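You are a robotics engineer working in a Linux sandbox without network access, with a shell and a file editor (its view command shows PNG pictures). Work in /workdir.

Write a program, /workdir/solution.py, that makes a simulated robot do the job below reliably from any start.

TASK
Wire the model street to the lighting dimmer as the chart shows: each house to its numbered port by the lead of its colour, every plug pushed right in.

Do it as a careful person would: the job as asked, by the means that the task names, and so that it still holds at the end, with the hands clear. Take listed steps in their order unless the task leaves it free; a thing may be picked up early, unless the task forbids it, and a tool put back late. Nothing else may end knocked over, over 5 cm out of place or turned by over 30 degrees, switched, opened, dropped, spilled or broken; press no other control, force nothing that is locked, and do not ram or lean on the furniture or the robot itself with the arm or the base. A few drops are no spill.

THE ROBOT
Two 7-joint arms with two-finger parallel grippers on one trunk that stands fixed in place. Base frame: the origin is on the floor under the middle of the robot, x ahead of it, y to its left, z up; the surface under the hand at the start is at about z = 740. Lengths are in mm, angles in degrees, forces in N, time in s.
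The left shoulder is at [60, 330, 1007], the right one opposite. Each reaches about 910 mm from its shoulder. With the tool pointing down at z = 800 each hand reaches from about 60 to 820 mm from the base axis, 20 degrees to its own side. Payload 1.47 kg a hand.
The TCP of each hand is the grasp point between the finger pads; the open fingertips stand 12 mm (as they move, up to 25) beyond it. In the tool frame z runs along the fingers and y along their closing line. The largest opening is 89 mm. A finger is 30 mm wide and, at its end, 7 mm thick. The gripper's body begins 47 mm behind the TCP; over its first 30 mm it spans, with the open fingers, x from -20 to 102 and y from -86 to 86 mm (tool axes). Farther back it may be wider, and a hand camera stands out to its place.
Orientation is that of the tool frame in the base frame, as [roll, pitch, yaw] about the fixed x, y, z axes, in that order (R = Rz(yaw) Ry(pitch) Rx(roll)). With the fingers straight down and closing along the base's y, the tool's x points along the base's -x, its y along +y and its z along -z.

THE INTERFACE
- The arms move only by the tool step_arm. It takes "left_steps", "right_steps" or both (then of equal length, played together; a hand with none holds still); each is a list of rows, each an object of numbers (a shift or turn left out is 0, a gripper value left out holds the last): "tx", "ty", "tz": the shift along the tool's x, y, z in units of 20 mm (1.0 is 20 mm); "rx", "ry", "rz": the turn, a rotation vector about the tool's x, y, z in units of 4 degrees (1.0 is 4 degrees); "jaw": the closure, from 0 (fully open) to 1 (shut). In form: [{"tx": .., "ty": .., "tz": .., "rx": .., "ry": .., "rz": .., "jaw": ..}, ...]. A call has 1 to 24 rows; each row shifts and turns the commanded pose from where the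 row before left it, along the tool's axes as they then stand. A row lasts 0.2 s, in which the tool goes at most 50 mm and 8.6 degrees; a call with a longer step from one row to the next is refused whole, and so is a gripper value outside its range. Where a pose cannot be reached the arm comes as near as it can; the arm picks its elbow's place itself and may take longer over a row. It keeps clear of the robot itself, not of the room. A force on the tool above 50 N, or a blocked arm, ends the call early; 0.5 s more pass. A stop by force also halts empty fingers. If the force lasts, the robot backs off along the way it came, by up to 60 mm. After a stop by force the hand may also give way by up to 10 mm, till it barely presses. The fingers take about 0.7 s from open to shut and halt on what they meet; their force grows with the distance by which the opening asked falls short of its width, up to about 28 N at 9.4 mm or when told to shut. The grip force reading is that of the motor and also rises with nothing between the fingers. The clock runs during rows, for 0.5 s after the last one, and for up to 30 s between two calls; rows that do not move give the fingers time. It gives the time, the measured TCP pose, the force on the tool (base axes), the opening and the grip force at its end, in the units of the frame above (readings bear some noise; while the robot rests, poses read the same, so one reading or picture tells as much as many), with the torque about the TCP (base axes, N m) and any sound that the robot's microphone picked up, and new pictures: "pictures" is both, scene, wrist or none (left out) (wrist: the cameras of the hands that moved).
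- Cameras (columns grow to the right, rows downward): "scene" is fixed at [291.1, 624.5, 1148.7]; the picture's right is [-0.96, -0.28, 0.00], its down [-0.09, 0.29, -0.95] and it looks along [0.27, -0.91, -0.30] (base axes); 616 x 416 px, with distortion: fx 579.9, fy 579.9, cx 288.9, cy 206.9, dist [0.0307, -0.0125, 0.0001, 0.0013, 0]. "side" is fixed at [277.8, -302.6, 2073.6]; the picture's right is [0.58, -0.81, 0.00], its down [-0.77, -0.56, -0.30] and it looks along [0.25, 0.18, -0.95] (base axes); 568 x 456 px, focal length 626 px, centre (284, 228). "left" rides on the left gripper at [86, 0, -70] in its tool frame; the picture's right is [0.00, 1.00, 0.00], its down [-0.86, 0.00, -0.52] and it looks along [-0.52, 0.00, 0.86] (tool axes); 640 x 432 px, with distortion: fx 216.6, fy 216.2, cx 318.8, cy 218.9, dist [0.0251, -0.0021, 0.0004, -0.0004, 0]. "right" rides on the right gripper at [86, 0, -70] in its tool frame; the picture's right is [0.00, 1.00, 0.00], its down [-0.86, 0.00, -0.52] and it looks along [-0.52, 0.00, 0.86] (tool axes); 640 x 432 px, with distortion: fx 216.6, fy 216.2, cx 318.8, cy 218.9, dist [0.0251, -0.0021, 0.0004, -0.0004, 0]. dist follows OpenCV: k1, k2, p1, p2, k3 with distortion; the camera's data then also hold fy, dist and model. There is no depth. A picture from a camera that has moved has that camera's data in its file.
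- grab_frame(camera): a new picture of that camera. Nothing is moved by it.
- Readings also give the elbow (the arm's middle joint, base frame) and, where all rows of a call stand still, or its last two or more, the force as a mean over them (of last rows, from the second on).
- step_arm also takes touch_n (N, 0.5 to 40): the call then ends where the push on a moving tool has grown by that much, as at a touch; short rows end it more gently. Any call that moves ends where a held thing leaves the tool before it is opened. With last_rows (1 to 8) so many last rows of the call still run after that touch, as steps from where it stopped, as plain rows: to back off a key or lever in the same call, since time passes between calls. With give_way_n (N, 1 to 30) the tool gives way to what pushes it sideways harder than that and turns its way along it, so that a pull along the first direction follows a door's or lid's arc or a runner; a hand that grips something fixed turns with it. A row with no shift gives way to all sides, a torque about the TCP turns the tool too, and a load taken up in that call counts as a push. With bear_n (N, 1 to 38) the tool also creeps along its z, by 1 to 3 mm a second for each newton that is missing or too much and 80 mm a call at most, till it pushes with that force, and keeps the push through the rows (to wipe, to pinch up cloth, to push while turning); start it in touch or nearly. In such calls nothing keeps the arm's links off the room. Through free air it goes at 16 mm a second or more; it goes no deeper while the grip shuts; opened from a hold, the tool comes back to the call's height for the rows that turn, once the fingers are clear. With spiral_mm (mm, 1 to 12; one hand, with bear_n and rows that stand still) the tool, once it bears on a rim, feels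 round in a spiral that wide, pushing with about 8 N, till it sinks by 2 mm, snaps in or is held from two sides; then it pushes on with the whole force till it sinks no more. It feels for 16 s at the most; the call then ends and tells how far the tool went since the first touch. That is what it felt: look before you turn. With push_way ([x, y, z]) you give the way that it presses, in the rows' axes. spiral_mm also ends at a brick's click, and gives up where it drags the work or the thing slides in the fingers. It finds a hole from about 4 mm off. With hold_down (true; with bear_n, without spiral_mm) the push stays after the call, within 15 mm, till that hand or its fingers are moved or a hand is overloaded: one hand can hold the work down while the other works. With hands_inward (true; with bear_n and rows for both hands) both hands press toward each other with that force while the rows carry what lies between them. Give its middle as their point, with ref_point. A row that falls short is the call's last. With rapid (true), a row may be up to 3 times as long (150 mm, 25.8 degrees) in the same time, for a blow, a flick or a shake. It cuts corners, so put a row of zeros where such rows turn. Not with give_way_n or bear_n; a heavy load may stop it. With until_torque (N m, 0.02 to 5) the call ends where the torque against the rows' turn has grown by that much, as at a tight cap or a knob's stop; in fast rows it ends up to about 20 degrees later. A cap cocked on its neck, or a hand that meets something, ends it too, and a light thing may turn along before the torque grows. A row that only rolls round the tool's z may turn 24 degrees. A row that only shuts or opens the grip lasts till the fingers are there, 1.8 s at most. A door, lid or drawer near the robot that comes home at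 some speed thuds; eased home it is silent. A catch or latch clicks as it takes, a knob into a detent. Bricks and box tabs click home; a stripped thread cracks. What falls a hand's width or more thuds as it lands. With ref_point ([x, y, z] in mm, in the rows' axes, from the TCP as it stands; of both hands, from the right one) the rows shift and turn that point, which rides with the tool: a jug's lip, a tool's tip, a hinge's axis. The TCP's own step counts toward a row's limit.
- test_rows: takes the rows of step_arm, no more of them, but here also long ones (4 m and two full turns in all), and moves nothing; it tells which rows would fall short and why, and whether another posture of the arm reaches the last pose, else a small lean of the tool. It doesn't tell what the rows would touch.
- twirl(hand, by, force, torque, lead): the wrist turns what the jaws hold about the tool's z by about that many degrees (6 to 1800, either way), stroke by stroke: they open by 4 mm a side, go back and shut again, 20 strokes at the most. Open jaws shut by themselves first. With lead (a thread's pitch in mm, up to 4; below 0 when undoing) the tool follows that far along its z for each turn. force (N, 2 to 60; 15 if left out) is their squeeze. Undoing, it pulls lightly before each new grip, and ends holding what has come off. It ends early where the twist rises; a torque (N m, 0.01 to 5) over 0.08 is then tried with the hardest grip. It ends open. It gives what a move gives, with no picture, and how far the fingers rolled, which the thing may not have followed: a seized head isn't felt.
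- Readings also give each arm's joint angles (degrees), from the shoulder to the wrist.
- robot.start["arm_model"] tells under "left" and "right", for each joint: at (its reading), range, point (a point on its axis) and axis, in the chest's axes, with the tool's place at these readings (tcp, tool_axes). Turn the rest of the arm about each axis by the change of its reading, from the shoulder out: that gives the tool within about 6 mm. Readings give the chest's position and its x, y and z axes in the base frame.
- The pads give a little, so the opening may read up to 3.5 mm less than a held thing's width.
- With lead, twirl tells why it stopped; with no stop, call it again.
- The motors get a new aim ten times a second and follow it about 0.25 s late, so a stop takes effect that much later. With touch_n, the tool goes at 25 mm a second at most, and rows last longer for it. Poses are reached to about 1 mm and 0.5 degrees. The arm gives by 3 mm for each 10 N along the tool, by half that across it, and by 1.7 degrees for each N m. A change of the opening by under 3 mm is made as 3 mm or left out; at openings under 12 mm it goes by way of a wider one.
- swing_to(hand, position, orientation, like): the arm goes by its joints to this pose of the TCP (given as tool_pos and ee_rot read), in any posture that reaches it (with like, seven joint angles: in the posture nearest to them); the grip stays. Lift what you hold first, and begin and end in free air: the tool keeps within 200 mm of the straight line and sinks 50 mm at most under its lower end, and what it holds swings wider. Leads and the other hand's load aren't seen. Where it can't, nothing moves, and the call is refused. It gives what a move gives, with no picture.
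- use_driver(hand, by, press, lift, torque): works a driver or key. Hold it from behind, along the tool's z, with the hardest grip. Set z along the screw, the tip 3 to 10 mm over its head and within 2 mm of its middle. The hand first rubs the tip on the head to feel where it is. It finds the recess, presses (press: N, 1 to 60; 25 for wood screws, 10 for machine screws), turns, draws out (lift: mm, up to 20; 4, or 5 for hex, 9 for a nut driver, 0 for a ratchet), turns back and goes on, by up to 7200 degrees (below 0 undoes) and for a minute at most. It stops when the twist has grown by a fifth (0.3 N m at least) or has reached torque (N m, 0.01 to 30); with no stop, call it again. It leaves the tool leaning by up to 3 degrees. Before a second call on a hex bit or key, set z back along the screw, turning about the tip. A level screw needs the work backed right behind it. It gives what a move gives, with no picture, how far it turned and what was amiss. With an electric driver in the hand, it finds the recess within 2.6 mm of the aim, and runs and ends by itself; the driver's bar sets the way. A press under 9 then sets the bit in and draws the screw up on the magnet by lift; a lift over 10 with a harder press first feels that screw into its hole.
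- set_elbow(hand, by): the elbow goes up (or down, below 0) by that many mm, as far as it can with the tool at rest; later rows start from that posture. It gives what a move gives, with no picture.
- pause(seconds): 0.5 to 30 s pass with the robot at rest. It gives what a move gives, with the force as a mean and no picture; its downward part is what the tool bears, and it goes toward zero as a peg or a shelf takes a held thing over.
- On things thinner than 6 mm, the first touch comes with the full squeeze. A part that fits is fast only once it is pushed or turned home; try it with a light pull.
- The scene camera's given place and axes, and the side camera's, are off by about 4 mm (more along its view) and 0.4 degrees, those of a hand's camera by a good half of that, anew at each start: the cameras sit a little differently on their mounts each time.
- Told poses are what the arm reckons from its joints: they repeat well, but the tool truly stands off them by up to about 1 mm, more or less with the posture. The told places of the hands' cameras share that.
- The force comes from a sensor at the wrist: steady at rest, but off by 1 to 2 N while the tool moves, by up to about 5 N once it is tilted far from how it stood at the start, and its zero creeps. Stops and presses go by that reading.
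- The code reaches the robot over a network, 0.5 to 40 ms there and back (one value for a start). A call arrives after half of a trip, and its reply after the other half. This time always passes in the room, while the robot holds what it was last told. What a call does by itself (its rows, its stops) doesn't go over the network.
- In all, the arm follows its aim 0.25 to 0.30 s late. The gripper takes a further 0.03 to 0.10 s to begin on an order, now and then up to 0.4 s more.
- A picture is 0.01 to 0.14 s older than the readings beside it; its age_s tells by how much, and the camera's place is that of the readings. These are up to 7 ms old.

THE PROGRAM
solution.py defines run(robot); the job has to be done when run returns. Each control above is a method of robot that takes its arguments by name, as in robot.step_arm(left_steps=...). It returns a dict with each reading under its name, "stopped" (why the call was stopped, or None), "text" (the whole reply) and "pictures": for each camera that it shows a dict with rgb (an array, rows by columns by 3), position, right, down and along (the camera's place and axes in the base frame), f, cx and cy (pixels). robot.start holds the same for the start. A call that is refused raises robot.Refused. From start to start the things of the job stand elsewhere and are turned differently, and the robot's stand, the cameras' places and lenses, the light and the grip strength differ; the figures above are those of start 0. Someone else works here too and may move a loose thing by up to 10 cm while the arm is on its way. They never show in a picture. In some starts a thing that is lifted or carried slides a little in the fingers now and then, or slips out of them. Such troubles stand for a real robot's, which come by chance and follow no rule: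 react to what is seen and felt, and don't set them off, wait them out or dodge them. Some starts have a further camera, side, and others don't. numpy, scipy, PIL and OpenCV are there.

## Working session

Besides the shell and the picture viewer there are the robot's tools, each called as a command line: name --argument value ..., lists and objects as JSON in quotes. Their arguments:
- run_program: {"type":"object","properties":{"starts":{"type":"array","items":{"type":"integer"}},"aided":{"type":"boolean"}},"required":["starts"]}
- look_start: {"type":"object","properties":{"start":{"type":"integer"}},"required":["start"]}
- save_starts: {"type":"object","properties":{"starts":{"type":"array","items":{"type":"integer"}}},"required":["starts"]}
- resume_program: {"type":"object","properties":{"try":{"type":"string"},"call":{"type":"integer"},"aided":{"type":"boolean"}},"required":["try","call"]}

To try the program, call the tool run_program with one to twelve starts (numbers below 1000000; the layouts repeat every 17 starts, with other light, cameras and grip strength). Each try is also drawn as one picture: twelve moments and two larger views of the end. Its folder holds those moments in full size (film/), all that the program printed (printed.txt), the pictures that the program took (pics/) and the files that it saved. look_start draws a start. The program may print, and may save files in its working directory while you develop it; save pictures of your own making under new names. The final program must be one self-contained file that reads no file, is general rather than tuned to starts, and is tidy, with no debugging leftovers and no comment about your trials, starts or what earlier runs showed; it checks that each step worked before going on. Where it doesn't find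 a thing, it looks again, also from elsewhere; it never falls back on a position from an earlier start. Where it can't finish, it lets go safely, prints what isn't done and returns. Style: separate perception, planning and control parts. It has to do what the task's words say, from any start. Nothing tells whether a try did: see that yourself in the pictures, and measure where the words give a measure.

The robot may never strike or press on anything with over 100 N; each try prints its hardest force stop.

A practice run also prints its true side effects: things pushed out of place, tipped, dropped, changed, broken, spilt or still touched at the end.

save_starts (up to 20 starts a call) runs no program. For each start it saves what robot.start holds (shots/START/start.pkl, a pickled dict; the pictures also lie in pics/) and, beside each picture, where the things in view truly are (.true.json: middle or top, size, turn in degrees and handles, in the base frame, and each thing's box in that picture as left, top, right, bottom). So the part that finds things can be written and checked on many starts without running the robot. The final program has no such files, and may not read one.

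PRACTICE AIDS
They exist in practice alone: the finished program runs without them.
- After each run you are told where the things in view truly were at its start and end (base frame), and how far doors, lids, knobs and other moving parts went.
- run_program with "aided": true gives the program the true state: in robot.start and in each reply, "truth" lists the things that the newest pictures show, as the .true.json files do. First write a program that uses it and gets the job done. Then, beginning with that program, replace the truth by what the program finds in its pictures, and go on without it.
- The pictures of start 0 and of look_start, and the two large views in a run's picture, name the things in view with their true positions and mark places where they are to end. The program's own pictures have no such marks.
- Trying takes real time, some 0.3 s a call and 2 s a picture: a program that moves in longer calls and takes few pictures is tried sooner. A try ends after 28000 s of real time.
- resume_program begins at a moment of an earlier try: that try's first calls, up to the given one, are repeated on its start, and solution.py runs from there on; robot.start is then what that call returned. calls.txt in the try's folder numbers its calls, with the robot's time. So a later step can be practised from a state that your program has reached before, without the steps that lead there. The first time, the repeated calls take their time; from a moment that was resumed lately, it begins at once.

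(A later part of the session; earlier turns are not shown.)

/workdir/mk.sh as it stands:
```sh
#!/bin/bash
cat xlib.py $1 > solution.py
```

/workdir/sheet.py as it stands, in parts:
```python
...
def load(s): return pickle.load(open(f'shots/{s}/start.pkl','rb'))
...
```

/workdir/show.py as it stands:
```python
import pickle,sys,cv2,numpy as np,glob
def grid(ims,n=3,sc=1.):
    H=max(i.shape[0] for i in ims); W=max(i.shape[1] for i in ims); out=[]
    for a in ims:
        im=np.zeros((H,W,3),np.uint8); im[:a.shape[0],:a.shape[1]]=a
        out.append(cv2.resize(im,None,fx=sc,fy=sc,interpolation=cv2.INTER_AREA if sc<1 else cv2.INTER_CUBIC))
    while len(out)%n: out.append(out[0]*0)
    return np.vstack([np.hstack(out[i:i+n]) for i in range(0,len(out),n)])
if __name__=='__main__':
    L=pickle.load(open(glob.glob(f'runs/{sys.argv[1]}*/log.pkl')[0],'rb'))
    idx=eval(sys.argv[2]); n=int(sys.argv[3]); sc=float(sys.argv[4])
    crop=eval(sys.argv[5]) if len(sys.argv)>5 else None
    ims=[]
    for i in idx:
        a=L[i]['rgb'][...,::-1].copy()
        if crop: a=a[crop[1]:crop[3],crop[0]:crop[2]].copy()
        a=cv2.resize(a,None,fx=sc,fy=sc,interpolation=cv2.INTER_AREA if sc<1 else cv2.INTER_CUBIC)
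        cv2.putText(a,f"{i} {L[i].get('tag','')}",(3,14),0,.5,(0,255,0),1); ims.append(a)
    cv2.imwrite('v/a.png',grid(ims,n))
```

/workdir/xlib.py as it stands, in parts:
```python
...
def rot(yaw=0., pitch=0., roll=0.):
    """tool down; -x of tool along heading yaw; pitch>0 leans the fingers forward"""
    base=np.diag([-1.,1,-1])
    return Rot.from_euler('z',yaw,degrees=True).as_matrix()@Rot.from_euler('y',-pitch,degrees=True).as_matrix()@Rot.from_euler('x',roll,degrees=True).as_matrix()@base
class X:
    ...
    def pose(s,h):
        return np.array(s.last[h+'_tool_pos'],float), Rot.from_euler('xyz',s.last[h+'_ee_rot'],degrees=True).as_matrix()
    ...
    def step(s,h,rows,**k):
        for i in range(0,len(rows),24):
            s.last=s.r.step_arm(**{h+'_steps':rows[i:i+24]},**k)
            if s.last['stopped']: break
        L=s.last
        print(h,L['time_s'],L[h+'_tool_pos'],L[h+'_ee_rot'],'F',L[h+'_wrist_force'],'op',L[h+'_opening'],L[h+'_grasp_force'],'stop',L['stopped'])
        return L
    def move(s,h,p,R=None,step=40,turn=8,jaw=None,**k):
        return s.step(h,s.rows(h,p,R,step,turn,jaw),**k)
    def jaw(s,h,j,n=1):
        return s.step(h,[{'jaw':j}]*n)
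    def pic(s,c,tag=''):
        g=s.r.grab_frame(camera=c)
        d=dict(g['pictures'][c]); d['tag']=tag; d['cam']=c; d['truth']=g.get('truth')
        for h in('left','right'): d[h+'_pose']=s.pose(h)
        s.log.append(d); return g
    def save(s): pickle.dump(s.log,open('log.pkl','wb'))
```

View /workdir/v/a.png

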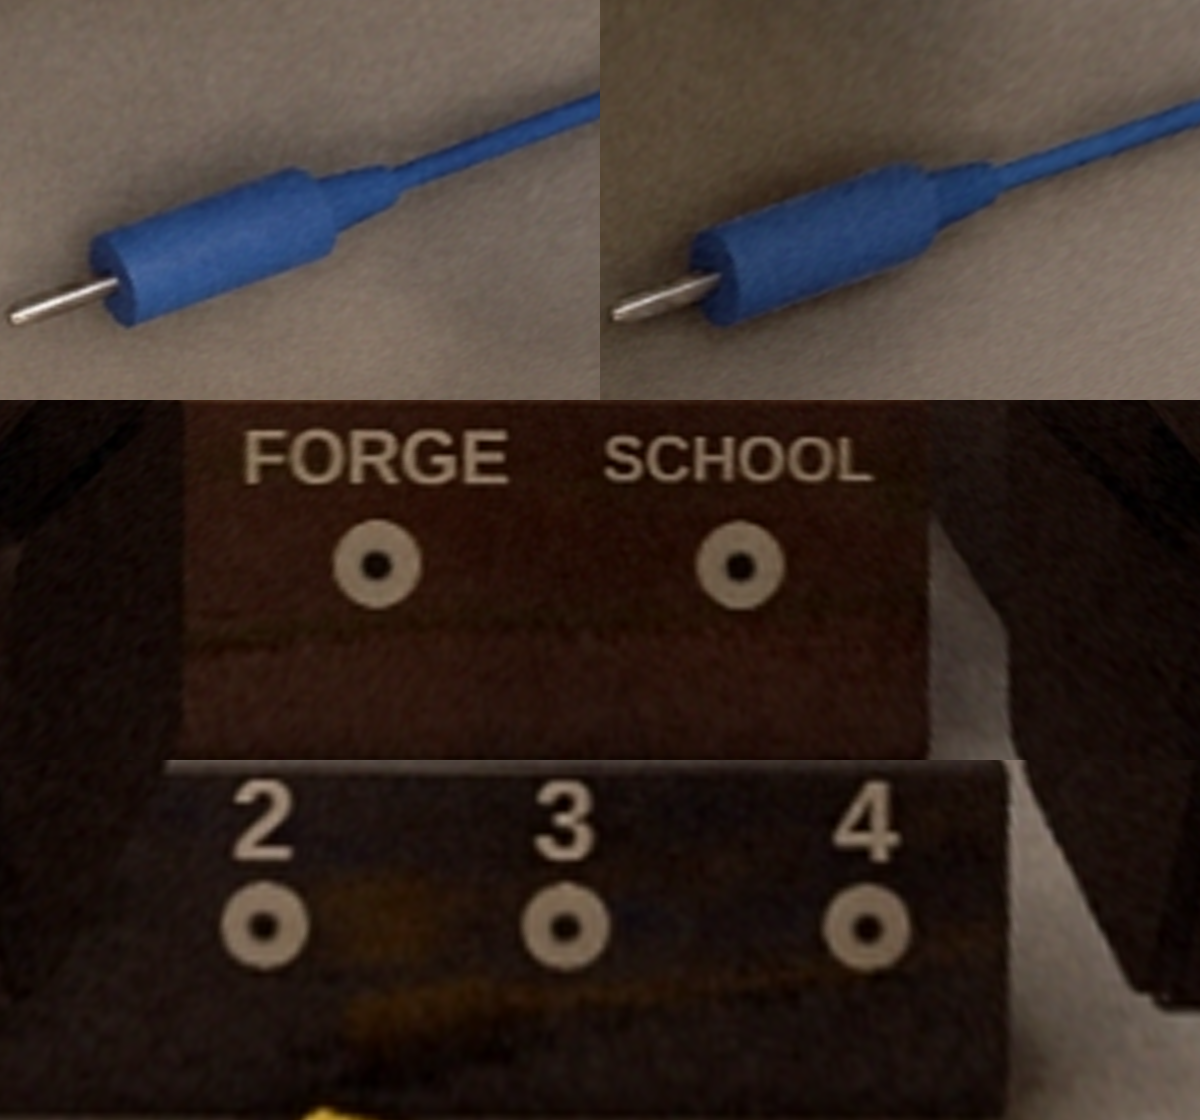

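```bash
cd /workdir; cat > kin.py <<'E'
import numpy as np, pickle
from scipy.spatial.transform import Rotation as Rot
from scipy.optimize import least_squares
from xlib import rot
class Kin:
    def __init__(s,start,h):
        m=start['arm_model'][h]; s.c=np.array(start['chest position'])
        s.at=np.array(m['at']); s.rng=np.array(m['range']); s.pt=np.array(m['point'])+s.c; s.ax=np.array(m['axis']); s.ax/=np.linalg.norm(s.ax,axis=1)[:,None]
        s.tcp=np.array(m['tcp'])+s.c; s.R0=np.array(m['tool_axes']).T
    def fk(s,q,full=False):
        R=np.eye(3); t=np.zeros(3); pts=[]
        Rs=Rot.from_rotvec(s.ax*np.radians(np.array(q)-s.at)[:,None]).as_matrix()
        for i in range(7):
            pts.append(R@s.pt[i]+t)
            t=t+R@(s.pt[i]-Rs[i]@s.pt[i]); R=R@Rs[i]
        return (R@s.tcp+t,R@s.R0)+((np.array(pts),) if full else ())
    def ik(s,p,R,q0,w=0.003):
        def f(q):
            a,B=s.fk(q); return np.r_[a-p,np.degrees(Rot.from_matrix(R@B.T).as_rotvec())*3,w*(q-q0)]
        r=least_squares(f,np.clip(q0,s.rng[:,0]+1,s.rng[:,1]-1),bounds=(s.rng[:,0],s.rng[:,1]))
        return r.x,np.linalg.norm(r.fun[:6])
if __name__=='__main__':
    st=pickle.load(open('shots/0/start.pkl','rb'))
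    k=Kin(st,'right'); print(k.fk([-99.1, -31.3, 100.3, 105.3, 32.6, 71.7, 171.5]))
    np.set_printoptions(precision=0,suppress=True)
    for y in (100,66,6,-54,-114,-195,-245,-345,-450):
        for roll in (0,20):
            q,e=k.ik(np.array([650,y,792]),rot(0,0,roll),np.array([20,30,0,100,0,70,-150.]))
            q2,e2=k.ik(np.array([650,y,792]),rot(0,0,roll),np.array([20,30,0,100,0,70,150.]))
            print(y,roll,q,round(e,1),k.fk(q,1)[2][3],'|',q2,round(e2,1),k.fk(q2,1)[2][3])
E
python3 kin.py
```

```text
(array([ 559.23769191, -200.75464031,  959.58348227]), array([[-9.99999540e-01, -3.39459888e-04, -1.02676730e-03],
       [-3.39863568e-04,  1.00000001e+00,  3.92975792e-04],
       [ 1.02673387e-03,  3.93324572e-04, -9.99999416e-01]]))
100 0 [  36.   77.    0.   23.   -0.   79. -144.] 3.4 [ 300. -155. 1021.] | [ 69.  84. -84.  64.  90.  81. 175.] 47.8 [ 211.  -75. 1032.]
100 20 [  25.   58.   12.   63.    9.   49. -155.] 0.0 [ 305. -204. 1119.] | [ 64.  75. -68.  66.  90.  75. 175.] 15.2 [ 229.  -92. 1065.]
66 0 [  33.   64.    2.   46.   -2.   69. -146.] 0.0 [ 299. -172. 1087.] | [ 69.  85. -86.  66.  90.  85. 175.] 36.2 [ 213.  -76. 1029.]
66 20 [  21.   54.   13.   71.   10.   47. -158.] 0.0 [ 304. -222. 1140.] | [ 64.  75. -71.  68.  90.  78. 175.] 4.9 [ 230.  -93. 1065.]
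6 0 [  28.   53.    2.   66.   -2.   61. -149.] 0.0 [ 294. -202. 1139.] | [ 68.  87. -91.  69.  90.  90. 175.] 16.1 [ 220.  -79. 1023.]
6 20 [  15.   48.   13.   81.   12.   44. -165.] 0.0 [ 299. -252. 1166.] | [ 48.  53. -35.  78.  56.  58. 175.] 0.0 [ 256. -155. 1148.]
-54 0 [  23.   47.    2.   78.   -2.   55. -154.] 0.0 [ 288. -229. 1169.] | [ 65.  76. -76.  73.  72.  81. 175.] 0.0 [ 227.  -91. 1067.]
-54 20 [  10.   43.   13.   89.   14.   43. -171.] 0.0 [ 293. -278. 1185.] | [ 32.  44. -16.  87.  40.  50. 175.] 0.0 [ 271. -214. 1182.]
-114 0 [  19.   42.    2.   86.   -2.   52. -159.] 0.0 [ 282. -253. 1189.] | [ 56.  56. -52.  83.  47.  64. 175.] 0.0 [ 240. -135. 1142.]
-114 20 [   1.   41.   17.   94.   12.   43. -175.] 0.0 [ 289. -312. 1196.] | [ 16.  40.  -2.  93.  29.  46. 175.] 0.0 [ 278. -268. 1199.]
-195 0 [  12.   38.    1.   94.   -1.   49. -167.] 0.0 [ 276. -283. 1207.] | [ 41.  44. -35.  92.  30.  54. 175.] 0.0 [ 257. -199. 1188.]
-195 20 [ -19.   41.   31.   98.    0.   43. -175.] 0.0 [ 284. -377. 1197.] | [  8.  37.  -1.  97.  28.  47. 168.] 0.0 [ 276. -300. 1209.]
-245 0 [   8.   36.    0.   96.   -0.   48. -172.] 0.0 [ 273. -300. 1213.] | [ 30.  39. -26.  96.  21.  50. 175.] 0.0 [ 264. -239. 1204.]
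-245 20 [ -29.   43.   38.   98.   -7.   45. -175.] 0.0 [ 277. -415. 1192.] | [  4.  36.  -2.  97.  29.  49. 163.] 0.0 [ 276. -317. 1211.]
-345 0 [ -12.   36.   13.   98.  -10.   47. -175.] 0.0 [ 271. -364. 1215.] | [ 10.  36. -13.  98.  10.  47. 172.] 0.0 [ 272. -306. 1215.]
-345 20 [ -48.   51.   50.   95.  -22.   52. -175.] 0.0 [ 258. -487. 1165.] | [ -4.  38.  -4.  95.  28.  54. 154.] 0.0 [ 279. -350. 1207.]
-450 0 [ -38.   42.   33.   93.  -27.   52. -175.] 0.0 [ 259. -449. 1194.] | [ -0.  38. -14.  94.  11.  49. 162.] 0.0 [ 281. -343. 1206.]
-450 20 [ -61.   66.   65.   85.  -40.   66. -175.] 0.0 [ 234. -550. 1107.] | [-14.  42.  -6.  86.  26.  61. 147.] 0.0 [ 287. -390. 1189.]
```

```bash
cd /workdir; cat >> xlib.py <<'E'
def _swing(s,h,p,R,like=None):
    k=dict(like=[float(v) for v in like]) if like is not None else {}
    s.last=s.r.swing_to(hand=h,position=[float(v) for v in p],orientation=[float(v) for v in Rot.from_matrix(R).as_euler('xyz',degrees=True)],**k)
    L=s.last; print('swing',L['time_s'],L[h+'_tool_pos'],L[h+'_ee_rot'],L[h+'_joint angles'],L['stopped'])
X.swing=_swing
def _tr(s,c='side',col=''):
    g=s.pic(c)
    for t in g['truth']['things'] if isinstance(g['truth'],dict) else g['truth']:
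        if 'plug' in t['name'] and t['name'].startswith(col): print('   T',t['name'],t['centre'],t['yaw'],t['tilt'],t['foot_top_z'])
X.tr=_tr
def extra(L):
    for l in L['text'].split('\n'):
        if not l.startswith(('time_s','left_','right_','chest')): print('   |',l)
E
cat > e2.py <<'E'
def run(robot):
    x=X(robot); h='right'
    x.move('left',[400,300,1030],rot())
    hd=-111; d=np.array([math.cos(math.radians(hd)),math.sin(math.radians(hd)),0])
    c=np.array([488,-77,746.]); g=c+d*(11-18)
    x.swing(h,g+[0,0,120],rot(hd),[30,25,0,115,0,60,-40])
    x.move(h,g+[0,0,60],rot(hd),jaw=.72); x.pic(h)
    x.move(h,g+[0,0,26],rot(hd)); x.pic(h)
    x.move(h,g+[0,0,14],rot(hd),step=2,touch_n=3); extra(x.last)
    p,_=x.pose(h); x.move(h,[g[0],g[1],766.5],rot(hd))
    x.jaw(h,1.); x.pic(h); x.tr('scene','red')
    x.move(h,g+[0,0,100],rot(hd),step=20); x.pic(h);x.tr('scene','red')
    x.move(h,[560,40,850],rot(0),step=20); extra(x.last); print(x.last['right_joint angles']); x.pic(h);x.tr('scene','red')
    x.move(h,[600,66,792],rot(0),step=20); extra(x.last); x.pic(h);x.tr('scene','red')
    x.move(h,[625,66,792],rot(0),step=20); extra(x.last); print(x.last['right_joint angles']); x.pic(h);x.tr('scene','red');x.tr('side','red')
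    x.save()
E
./mk.sh e2.py
```

```text
(no output)
```

run_program --starts '[0]' --aided true

```text
start 0: the program ran to its end; ended at 20 s after 24 calls; force stops 0; side effects: red lead a is still touched; picture: runs/003_start0/film.png
truly, at the start (base frame, mm): red lead middle [512.0, 50.0, 742.0]; red jack plug middle [488.0, -77.0, 746.0], turned 159.0 degrees; red jack plug middle [446.0, -60.0, 746.0], turned 159.0 degrees; yellow lead middle [581.0, -378.0, 743.0]; yellow jack plug middle [605.0, -251.0, 746.0], turned -21.0 degrees; yellow jack plug middle [648.0, -268.0, 746.0], turned -21.0 degrees; green lead middle [608.0, -46.0, 742.0]; green jack plug middle [635.0, -173.0, 746.0], turned -178.0 degrees; green jack plug middle [590.0, -174.0, 746.0], turned -178.0 degrees; blue lead middle [546.0, -273.0, 742.0]; blue jack plug middle [482.0, -161.0, 746.0], turned 20.0 degrees; blue jack plug middle [525.0, -146.0, 746.0], turned 20.0 degrees; flat card box inner wall middle [573.0, 194.0, 741.0], turned to 0.0 degrees (shut 90.0, open 0.0); flat card box left front ear middle [467.0, 248.0, 741.0], turned to -0.0 degrees (shut 90.0, open 0.0); flat card box wall top middle [573.0, 221.0, 741.0], turned to -0.0 degrees (shut 90.0, open 0.0); flat card box front wall middle [573.0, 249.0, 741.0], turned to -0.0 degrees (shut 90.0, open 0.0)
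truly, at the end (base frame, mm): red lead middle [511.0, 84.0, 747.0]; red jack plug middle [631.0, 66.0, 772.0], turned -90.0 degrees; red jack plug middle [448.0, -54.0, 746.0], turned 161.0 degrees; yellow lead middle [581.0, -378.0, 743.0]; yellow jack plug middle [605.0, -251.0, 746.0], turned -21.0 degrees; yellow jack plug middle [648.0, -268.0, 746.0], turned -21.0 degrees; green lead middle [608.0, -46.0, 742.0]; green jack plug middle [635.0, -173.0, 746.0], turned -178.0 degrees; green jack plug middle [590.0, -174.0, 746.0], turned -178.0 degrees; blue lead middle [546.0, -273.0, 742.0]; blue jack plug middle [482.0, -161.0, 746.0], turned 20.0 degrees; blue jack plug middle [525.0, -146.0, 746.0], turned 20.0 degrees; flat card box inner wall middle [573.0, 194.0, 741.0], turned to 0.0 degrees (shut 90.0, open 0.0); flat card box wall top middle [573.0, 221.0, 741.0], turned to 0.0 degrees (shut 90.0, open 0.0); flat card box right front ear middle [679.0, 248.0, 741.0], turned to -0.0 degrees (shut 90.0, open 0.0); flat card box front wall middle [573.0, 249.0, 741.0], turned to -0.0 degrees (shut 90.0, open 0.0)
truly, parts that move: flat card box inner wall turns from 90 (shut) to 0 (open) degrees: 0 at the start, 0 to 0 on the way, 0 at the end; flat card box left front ear turns from 90 (shut) to 0 (open) degrees: -0 at the start, -0 to -0 on the way, -0 at the end; flat card box wall top turns from 90 (shut) to 0 (open) degrees: -0 at the start, -0 to -0 on the way, 0 at the end; flat card box front wall turns from 90 (shut) to 0 (open) degrees: -0 at the start, -0 to -0 on the way, -0 at the end; flat card box left side turns from 90 (shut) to 0 (open) degrees: -0 at the start, -0 to -0 on the way, -0 at the end; flat card box left back ear turns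 from 90 (shut) to 0 (open) degrees: 0 at the start, 0 to 0 on the way, 0 at the end; flat card box right front ear turns from 90 (shut) to 0 (open) degrees: -0 at the start, -0 to -0 on the way, -0 at the end
, 300.0, 1029.3] [-179.9, 0.0, 180.0] F [0.1, -0.1, -0.4] op 88.7 0.1 stop None
swing 6.6 [490.7, -69.8, 865.4] [180.0, 0.2, 68.9] [24.7, 13.5, 6.7, 117.8, -2.3, 49.0, -36.1] None
right 8.1 [490.6, -71.1, 806.7] [-179.9, -0.3, 69.3] F [0.1, -0.2, -0.1] op 24.8 0.0 stop None
right 8.8 [490.9, -70.3, 772.7] [179.7, 0.0, 68.8] F [0.2, 0.3, 0.2] op 24.8 0.0 stop None
right 10.4 [490.4, -69.9, 765.2] [179.7, 0.0, 68.8] F [-0.1, -0.1, 0.5] op 24.8 0.0 stop stopped in row 6 (right hand): the force on the tool changed by as much as was asked; the commanded pose now lies on the row's line, as far along as the tool got
   | right joints allow a turn about the tool's z of: [250.0, -180.0]
   | stopped in row 6 (right hand): the force on the tool changed by as much as was asked; the commanded pose now lies on the row's line, as far along as the tool got
right 11.2 [490.2, -70.9, 766.5] [-179.6, -0.1, 69.3] F [0.2, 0.1, -0.1] op 24.8 0.0 stop None
right 12.3 [490.2, -71.0, 766.5] [-179.6, -0.1, 69.3] F [0.2, 0.0, 0.2] op 12.4 27.5 stop None
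   T red jack plug [488.0, -76.0, 746.0] 159.0 90 [740.0, 753.0]
   T red jack plug [446.0, -60.0, 746.0] 159.0 90 [740.0, 753.0]
right 13.6 [490.3, -70.2, 846.4] [-180.0, 0.2, 68.8] F [0.1, -0.2, -0.4] op 12.4 27.5 stop None
   T red jack plug [488.0, -76.0, 826.0] 159.0 90 [820.0, 833.0]
   T red jack plug [445.0, -60.0, 746.0] 159.0 90 [739.0, 753.0]
right 16.9 [561.0, 40.4, 850.5] [-179.9, 0.1, 179.8] F [0.2, -0.4, -0.3] op 12.4 27.7 stop None
   | right joints allow a turn about the tool's z of: [340.0, -50.0]
[17.3, 38.9, 25.5, 85.3, -18.3, 59.9, -132.7]
   T red jack plug [567.0, 40.0, 830.0] -90.0 90 [824.0, 837.0]
   T red jack plug [445.0, -60.0, 746.0] 159.0 90 [739.0, 754.0]
right 18.4 [598.6, 66.0, 791.4] [180.0, -0.1, -179.7] F [0.2, 0.2, -0.2] op 12.4 27.5 stop None
   | right joints allow a turn about the tool's z of: [340.0, -50.0]
   T red jack plug [604.0, 66.0, 771.0] -90.0 90 [765.0, 778.0]
   T red jack plug [448.0, -54.0, 746.0] 161.0 90 [740.0, 753.0]
right 19.8 [625.5, 65.8, 792.5] [179.9, 0.0, 179.9] F [0.0, 0.1, 0.3] op 12.4 28.4 stop None
   | right joints allow a turn about the tool's z of: [340.0, -40.0]
[22.8, 58.7, 22.3, 59.7, -20.9, 65.1, -135.9]
   T red jack plug [631.0, 66.0, 772.0] -90.0 90 [766.0, 779.0]
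   T red jack plug [448.0, -54.0, 746.0] 161.0 90 [740.0, 753.0]
   T red jack plug [631.0, 66.0, 772.0] -90.0 90 [766.0, 779.0]
   T red jack plug [448.0, -54.0, 746.0] 161.0 90 [740.0, 753.0]
```

```bash
cd /workdir; ls runs
```

```text
002_start0
003_start0
```

```bash
cd /workdir; python3 show.py 003 "[1,2,4,6,7,9,10,11,12]" 3 1
```

```text
(no output)
```

View /workdir/v/a.png

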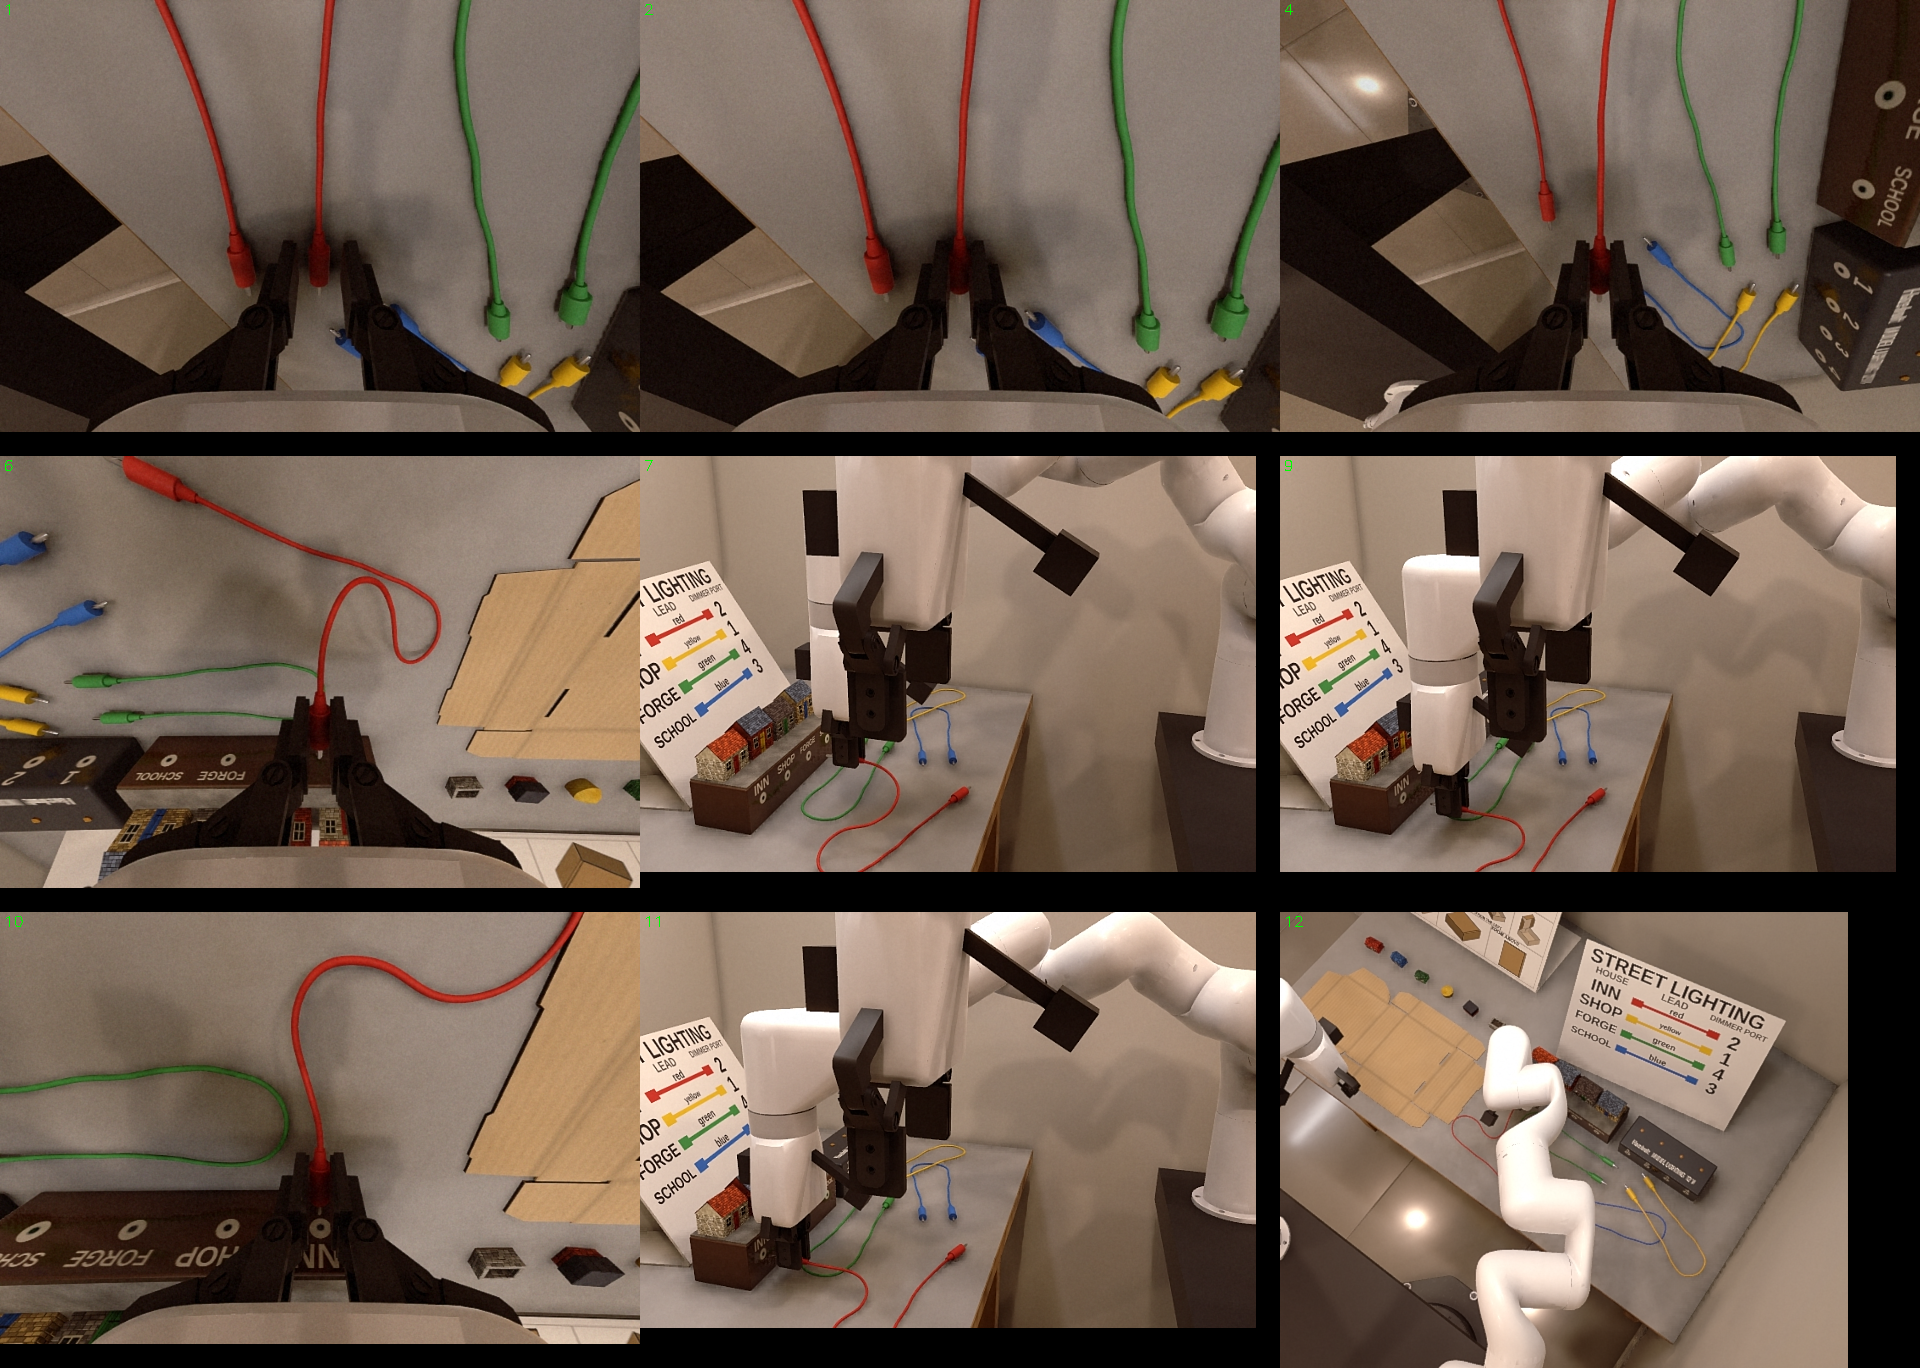

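```bash
cd /workdir; tail -3 runs/003_start0/calls.txt; cat > e3.py <<'E'
def run(robot):
    x=X(robot); h='right'
    x.step(h,[{}]); x.step(h,[{}]*3)
    x.step(h,[{'ty':.025}]); x.step(h,[{'ty':.025}]); x.step(h,[{'ty':-.05}]);x.step(h,[{'tz':.025}]);x.step(h,[{'tz':-.025}])
    x.step(h,[{'tx':-.3}]); x.pic(h)
    for i in range(16):
        L=x.step(h,[{'tx':-.05}]*2+[{}],touch_n=35); extra(L); print(L['right_torque'])
        if i in(2,5,8): x.pic(h); x.tr('side','red')
        if L['right_wrist_force'][0]<-25: break
    x.pic(h); x.tr('side','red')
    x.save()
E
./mk.sh e3.py
```

```text
22 19.8 s grab_frame
23 19.8 s grab_frame
24 19.8 s grab_frame
```

resume_program --try "003_start0" --call 21 --aided true

```text
start 0: the program ran to its end; ended at 37 s after 27 calls; force stops 0; side effects: red lead a is still touched; picture: runs/004_start0/film.png
truly, at the start (base frame, mm): red lead middle [512.0, 50.0, 742.0]; red jack plug middle [488.0, -77.0, 746.0], turned 159.0 degrees; red jack plug middle [446.0, -60.0, 746.0], turned 159.0 degrees; yellow lead middle [581.0, -378.0, 743.0]; yellow jack plug middle [605.0, -251.0, 746.0], turned -21.0 degrees; yellow jack plug middle [648.0, -268.0, 746.0], turned -21.0 degrees; green lead middle [608.0, -46.0, 742.0]; green jack plug middle [635.0, -173.0, 746.0], turned -178.0 degrees; green jack plug middle [590.0, -174.0, 746.0], turned -178.0 degrees; blue lead middle [546.0, -273.0, 742.0]; blue jack plug middle [482.0, -161.0, 746.0], turned 20.0 degrees; blue jack plug middle [525.0, -146.0, 746.0], turned 20.0 degrees; flat card box inner wall middle [573.0, 194.0, 741.0], turned to 0.0 degrees (shut 90.0, open 0.0); flat card box left front ear middle [467.0, 248.0, 741.0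], turned to -0.0 degrees (shut 90.0, open 0.0); flat card box wall top middle [573.0, 221.0, 741.0], turned to -0.0 degrees (shut 90.0, open 0.0); flat card box front wall middle [573.0, 249.0, 741.0], turned to -0.0 degrees (shut 90.0, open 0.0)
truly, at the end (base frame, mm): red lead middle [514.0, 84.0, 747.0]; red jack plug middle [644.0, 67.0, 773.0], turned -90.0 degrees; red jack plug middle [448.0, -54.0, 746.0], turned 161.0 degrees; yellow lead middle [581.0, -378.0, 743.0]; yellow jack plug middle [605.0, -251.0, 746.0], turned -21.0 degrees; yellow jack plug middle [648.0, -268.0, 746.0], turned -21.0 degrees; green lead middle [608.0, -46.0, 742.0]; green jack plug middle [635.0, -173.0, 746.0], turned -178.0 degrees; green jack plug middle [590.0, -174.0, 746.0], turned -178.0 degrees; blue lead middle [546.0, -273.0, 742.0]; blue jack plug middle [482.0, -161.0, 746.0], turned 20.0 degrees; blue jack plug middle [525.0, -146.0, 746.0], turned 20.0 degrees; flat card box inner wall middle [573.0, 194.0, 741.0], turned to 0.0 degrees (shut 90.0, open 0.0); flat card box wall top middle [573.0, 221.0, 741.0], turned to 0.0 degrees (shut 90.0, open 0.0); flat card box right front ear middle [679.0, 248.0, 741.0], turned to 0.0 degrees (shut 90.0, open 0.0); flat card box front wall middle [573.0, 249.0, 741.0], turned to -0.0 degrees (shut 90.0, open 0.0)
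truly, parts that move: flat card box inner wall turns from 90 (shut) to 0 (open) degrees: 0 at the start, 0 to 0 on the way, 0 at the end; flat card box left front ear turns from 90 (shut) to 0 (open) degrees: -0 at the start, -0 to -0 on the way, -0 at the end; flat card box wall top turns from 90 (shut) to 0 (open) degrees: -0 at the start, -0 to -0 on the way, 0 at the end; flat card box front wall turns from 90 (shut) to 0 (open) degrees: -0 at the start, -0 to -0 on the way, -0 at the end; flat card box left side turns from 90 (shut) to 0 (open) degrees: -0 at the start, -0 to -0 on the way, -0 at the end; flat card box left back ear turns from 90 (shut) to 0 (open) degrees: 0 at the start, 0 to 0 on the way, 0 at the end; flat card box right front ear turns from 90 (shut) to 0 (open) degrees: -0 at the start, -0 to -0 on the way, 0 at the end
 0.0, -0.2] op 12.4 28.0 stop None
right 25.9 [631.5, 66.1, 791.9] [179.9, 0.0, 179.9] F [0.1, 0.0, -0.2] op 12.4 27.4 stop None
right 27.0 [633.0, 66.1, 792.0] [-180.0, 0.0, 179.9] F [0.1, -0.1, 0.1] op 12.4 27.9 stop None
   | right joints allow a turn about the tool's z of: [330.0, -40.0]
[0.0, 0.02, 0.0]
right 28.1 [635.2, 65.8, 791.7] [-180.0, 0.0, 179.9] F [0.0, 0.0, 0.1] op 12.4 28.7 stop None
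   | right joints allow a turn about the tool's z of: [330.0, -40.0]
[-0.02, 0.0, 0.0]
right 29.2 [636.8, 66.3, 792.2] [-180.0, 0.0, 179.9] F [0.0, 0.1, 0.0] op 12.4 27.9 stop None
   | right joints allow a turn about the tool's z of: [330.0, -40.0]
[-0.03, 0.0, 0.0]
   T red jack plug [643.0, 66.0, 772.0] -90.0 90 [766.0, 779.0]
   T red jack plug [448.0, -54.0, 746.0] 161.0 90 [740.0, 753.0]
right 30.4 [638.0, 66.2, 793.0] [-180.0, -0.1, 179.9] F [-2.6, -0.8, 1.0] op 12.4 28.2 stop None
   | right joints allow a turn about the tool's z of: [330.0, -40.0]
[-0.05, 0.01, -0.04]
right 31.5 [638.1, 66.3, 793.2] [-179.9, -0.3, 179.8] F [-8.4, -3.1, 4.5] op 12.4 28.4 stop None
   | right joints allow a turn about the tool's z of: [330.0, -40.0]
[-0.1, 0.07, -0.1]
right 32.6 [638.2, 66.3, 793.3] [-179.8, -0.6, 179.8] F [-13.9, -4.9, 6.0] op 12.4 27.8 stop None
   | right joints allow a turn about the tool's z of: [330.0, -40.0]
[-0.14, 0.12, -0.14]
   T red jack plug [644.0, 66.0, 773.0] -90.0 90 [766.0, 780.0]
   T red jack plug [448.0, -54.0, 746.0] 161.0 90 [740.0, 753.0]
right 33.8 [638.5, 66.6, 793.5] [-179.7, -0.7, 179.8] F [-16.0, -6.0, 6.9] op 12.4 27.3 stop None
   | right joints allow a turn about the tool's z of: [330.0, -40.0]
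[-0.16, 0.13, -0.19]
right 34.9 [638.9, 66.8, 793.3] [-179.6, -1.0, 179.8] F [-20.1, -7.1, 7.8] op 12.4 28.1 stop None
   | right joints allow a turn about the tool's z of: [330.0, -40.0]
[-0.16, 0.21, -0.19]
right 36.0 [639.4, 66.9, 792.5] [-179.5, -1.2, 179.7] F [-24.8, -9.0, 8.9] op 12.4 28.4 stop None
   | right joints allow a turn about the tool's z of: [330.0, -40.0]
[-0.21, 0.24, -0.27]
   T red jack plug [644.0, 67.0, 773.0] -91.0 92 [765.0, 780.0]
   T red jack plug [448.0, -54.0, 746.0] 161.0 90 [740.0, 753.0]
right 37.1 [639.5, 67.0, 792.5] [-179.4, -1.4, 179.7] F [-27.7, -10.5, 9.8] op 12.4 28.0 stop None
   | right joints allow a turn about the tool's z of: [330.0, -40.0]
[-0.25, 0.28, -0.3]
   T red jack plug [644.0, 67.0, 773.0] -90.0 91 [765.0, 780.0]
   T red jack plug [448.0, -54.0, 746.0] 161.0 90 [740.0, 753.0]
```

```bash
cd /workdir; grep -v "joints allow" runs/004*/printed.txt
```

```text
right 20.5 [625.5, 65.8, 792.2] [-180.0, 0.0, 179.9] F [0.2, 0.1, -0.1] op 12.4 27.6 stop None
right 21.6 [625.5, 65.8, 792.3] [-180.0, 0.0, 179.9] F [0.1, 0.2, 0.1] op 12.4 27.6 stop None
right 22.3 [625.0, 66.8, 792.2] [-180.0, 0.0, 179.9] F [0.3, 0.1, 0.0] op 12.4 28.0 stop None
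right 23.0 [625.1, 66.7, 792.2] [-180.0, 0.0, 179.9] F [0.0, -0.1, -0.2] op 12.4 28.4 stop None
right 23.7 [625.5, 65.6, 792.2] [179.9, 0.0, 179.9] F [0.3, 0.1, -0.1] op 12.4 27.9 stop None
right 24.4 [625.4, 65.7, 792.2] [-180.0, 0.0, 179.9] F [0.2, -0.2, -0.2] op 12.4 27.9 stop None
right 25.1 [625.3, 65.7, 792.2] [-180.0, 0.0, 179.9] F [0.2, 0.0, -0.2] op 12.4 28.0 stop None
right 25.9 [631.5, 66.1, 791.9] [179.9, 0.0, 179.9] F [0.1, 0.0, -0.2] op 12.4 27.4 stop None
right 27.0 [633.0, 66.1, 792.0] [-180.0, 0.0, 179.9] F [0.1, -0.1, 0.1] op 12.4 27.9 stop None
[0.0, 0.02, 0.0]
right 28.1 [635.2, 65.8, 791.7] [-180.0, 0.0, 179.9] F [0.0, 0.0, 0.1] op 12.4 28.7 stop None
[-0.02, 0.0, 0.0]
right 29.2 [636.8, 66.3, 792.2] [-180.0, 0.0, 179.9] F [0.0, 0.1, 0.0] op 12.4 27.9 stop None
[-0.03, 0.0, 0.0]
   T red jack plug [643.0, 66.0, 772.0] -90.0 90 [766.0, 779.0]
   T red jack plug [448.0, -54.0, 746.0] 161.0 90 [740.0, 753.0]
right 30.4 [638.0, 66.2, 793.0] [-180.0, -0.1, 179.9] F [-2.6, -0.8, 1.0] op 12.4 28.2 stop None
[-0.05, 0.01, -0.04]
right 31.5 [638.1, 66.3, 793.2] [-179.9, -0.3, 179.8] F [-8.4, -3.1, 4.5] op 12.4 28.4 stop None
[-0.1, 0.07, -0.1]
right 32.6 [638.2, 66.3, 793.3] [-179.8, -0.6, 179.8] F [-13.9, -4.9, 6.0] op 12.4 27.8 stop None
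[-0.14, 0.12, -0.14]
   T red jack plug [644.0, 66.0, 773.0] -90.0 90 [766.0, 780.0]
   T red jack plug [448.0, -54.0, 746.0] 161.0 90 [740.0, 753.0]
right 33.8 [638.5, 66.6, 793.5] [-179.7, -0.7, 179.8] F [-16.0, -6.0, 6.9] op 12.4 27.3 stop None
[-0.16, 0.13, -0.19]
right 34.9 [638.9, 66.8, 793.3] [-179.6, -1.0, 179.8] F [-20.1, -7.1, 7.8] op 12.4 28.1 stop None
[-0.16, 0.21, -0.19]
right 36.0 [639.4, 66.9, 792.5] [-179.5, -1.2, 179.7] F [-24.8, -9.0, 8.9] op 12.4 28.4 stop None
[-0.21, 0.24, -0.27]
   T red jack plug [644.0, 67.0, 773.0] -91.0 92 [765.0, 780.0]
   T red jack plug [448.0, -54.0, 746.0] 161.0 90 [740.0, 753.0]
right 37.1 [639.5, 67.0, 792.5] [-179.4, -1.4, 179.7] F [-27.7, -10.5, 9.8] op 12.4 28.0 stop None
[-0.25, 0.28, -0.3]
   T red jack plug [644.0, 67.0, 773.0] -90.0 91 [765.0, 780.0]
   T red jack plug [448.0, -54.0, 746.0] 161.0 90 [740.0, 753.0]
```

```bash
cd /workdir; python3 show.py 004 "[0,1,3,7]" 4 5 "(280,250,360,360)"
```

```text
(no output)
```

View /workdir/v/a.png

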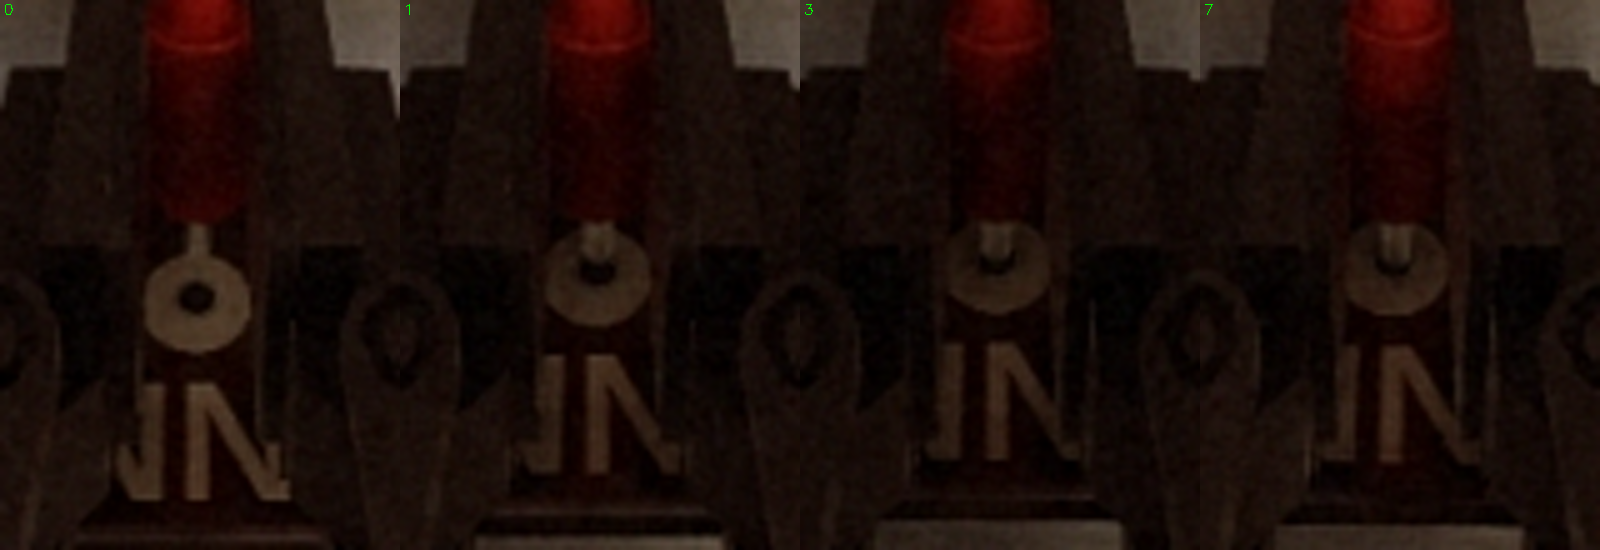

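```bash
cd /workdir; cat > e4.py <<'E'
def run(robot):
    x=X(robot); h='right'
    x.step(h,[{'tx':-.5}]); 
    L=x.step(h,[{}]*3,bear_n=20,spiral_mm=3,push_way=[-1,0,0]); extra(L); print(L['right_torque'])
    x.pic(h); x.tr('side','red')
    L=x.step(h,[{}]*8,bear_n=36,push_way=[-1,0,0]); extra(L); print(L['right_torque'])
    x.pic(h); x.tr('side','red')
    x.save()
E
./mk.sh e4.py
```

```text
(no output)
```

resume_program --try "003_start0" --call 21 --aided true

```text
start 0: the program ran to its end; ended at 24 s after 7 calls; force stops 0; side effects: red lead a is still touched; picture: runs/005_start0/film.png
truly, at the start (base frame, mm): red lead middle [512.0, 50.0, 742.0]; red jack plug middle [488.0, -77.0, 746.0], turned 159.0 degrees; red jack plug middle [446.0, -60.0, 746.0], turned 159.0 degrees; yellow lead middle [581.0, -378.0, 743.0]; yellow jack plug middle [605.0, -251.0, 746.0], turned -21.0 degrees; yellow jack plug middle [648.0, -268.0, 746.0], turned -21.0 degrees; green lead middle [608.0, -46.0, 742.0]; green jack plug middle [635.0, -173.0, 746.0], turned -178.0 degrees; green jack plug middle [590.0, -174.0, 746.0], turned -178.0 degrees; blue lead middle [546.0, -273.0, 742.0]; blue jack plug middle [482.0, -161.0, 746.0], turned 20.0 degrees; blue jack plug middle [525.0, -146.0, 746.0], turned 20.0 degrees; flat card box inner wall middle [573.0, 194.0, 741.0], turned to 0.0 degrees (shut 90.0, open 0.0); flat card box left front ear middle [467.0, 248.0, 741.0], turned to -0.0 degrees (shut 90.0, open 0.0); flat card box wall top middle [573.0, 221.0, 741.0], turned to -0.0 degrees (shut 90.0, open 0.0); flat card box front wall middle [573.0, 249.0, 741.0], turned to -0.0 degrees (shut 90.0, open 0.0)
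truly, at the end (base frame, mm): red lead middle [517.0, 85.0, 748.0]; red jack plug middle [653.0, 66.0, 775.0], turned -91.0 degrees; red jack plug middle [448.0, -54.0, 746.0], turned 161.0 degrees; yellow lead middle [581.0, -378.0, 743.0]; yellow jack plug middle [605.0, -251.0, 746.0], turned -21.0 degrees; yellow jack plug middle [648.0, -268.0, 746.0], turned -21.0 degrees; green lead middle [608.0, -46.0, 742.0]; green jack plug middle [635.0, -173.0, 746.0], turned -178.0 degrees; green jack plug middle [590.0, -174.0, 746.0], turned -178.0 degrees; blue lead middle [546.0, -273.0, 742.0]; blue jack plug middle [482.0, -161.0, 746.0], turned 20.0 degrees; blue jack plug middle [525.0, -146.0, 746.0], turned 20.0 degrees; flat card box inner wall middle [573.0, 194.0, 741.0], turned to 0.0 degrees (shut 90.0, open 0.0); flat card box wall top middle [573.0, 221.0, 741.0], turned to 0.0 degrees (shut 90.0, open 0.0); flat card box right front ear middle [679.0, 248.0, 741.0], turned to 0.0 degrees (shut 90.0, open 0.0); sheepfold middle [757.0, 232.0, 748.0], turned -87.0 degrees
truly, parts that move: flat card box inner wall turns from 90 (shut) to 0 (open) degrees: 0 at the start, 0 to 0 on the way, 0 at the end; flat card box left front ear turns from 90 (shut) to 0 (open) degrees: -0 at the start, -0 to -0 on the way, -0 at the end; flat card box wall top turns from 90 (shut) to 0 (open) degrees: -0 at the start, -0 to -0 on the way, 0 at the end; flat card box front wall turns from 90 (shut) to 0 (open) degrees: -0 at the start, -0 to -0 on the way, -0 at the end; flat card box right front ear turns from 90 (shut) to 0 (open) degrees: -0 at the start, -0 to -0 on the way, 0 at the end
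right 20.5 [634.8, 66.3, 791.5] [-180.0, -0.1, 179.9] F [0.0, 0.0, -0.3] op 12.4 28.2 stop None
right 23.5 [647.8, 66.5, 795.0] [-179.1, -2.4, 179.8] F [-1.5, -0.4, -0.5] op 12.4 27.4 stop stopped in row 3 (right hand): it sank and bears again, or is held from two sides; the commanded pose is now the measured one
   | right joints allow a turn about the tool's z of: [330.0, -40.0]
   | the right tool went since the first touch: [9.6, 0.0, 1.9]
   | stopped in row 3 (right hand): it sank and bears again, or is held from two sides; the commanded pose is now the measured one
[-0.06, -0.01, 0.0]
   T red jack plug [653.0, 66.0, 775.0] -90.0 88 [768.0, 782.0]
   T red jack plug [448.0, -54.0, 746.0] 161.0 90 [740.0, 753.0]
right 24.4 [648.1, 66.7, 795.1] [-178.9, -2.9, 179.7] F [-16.5, -6.0, 5.9] op 12.4 28.1 stop None
   | right hand out of reach, approached as far as the arm can: row 2 (row 2: the arm is stretched; short by 0.0 mm and 0.0 degrees)
   | right joints allow a turn about the tool's z of: [0.0, 0.0]
[-0.17, 0.11, -0.16]
   T red jack plug [653.0, 66.0, 775.0] -91.0 88 [767.0, 782.0]
   T red jack plug [448.0, -54.0, 746.0] 161.0 90 [740.0, 753.0]
```

```bash
cd /workdir; python3 show.py 005 "[0,2]" 4 5 "(280,250,360,360)"
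```

```text
(no output)
```

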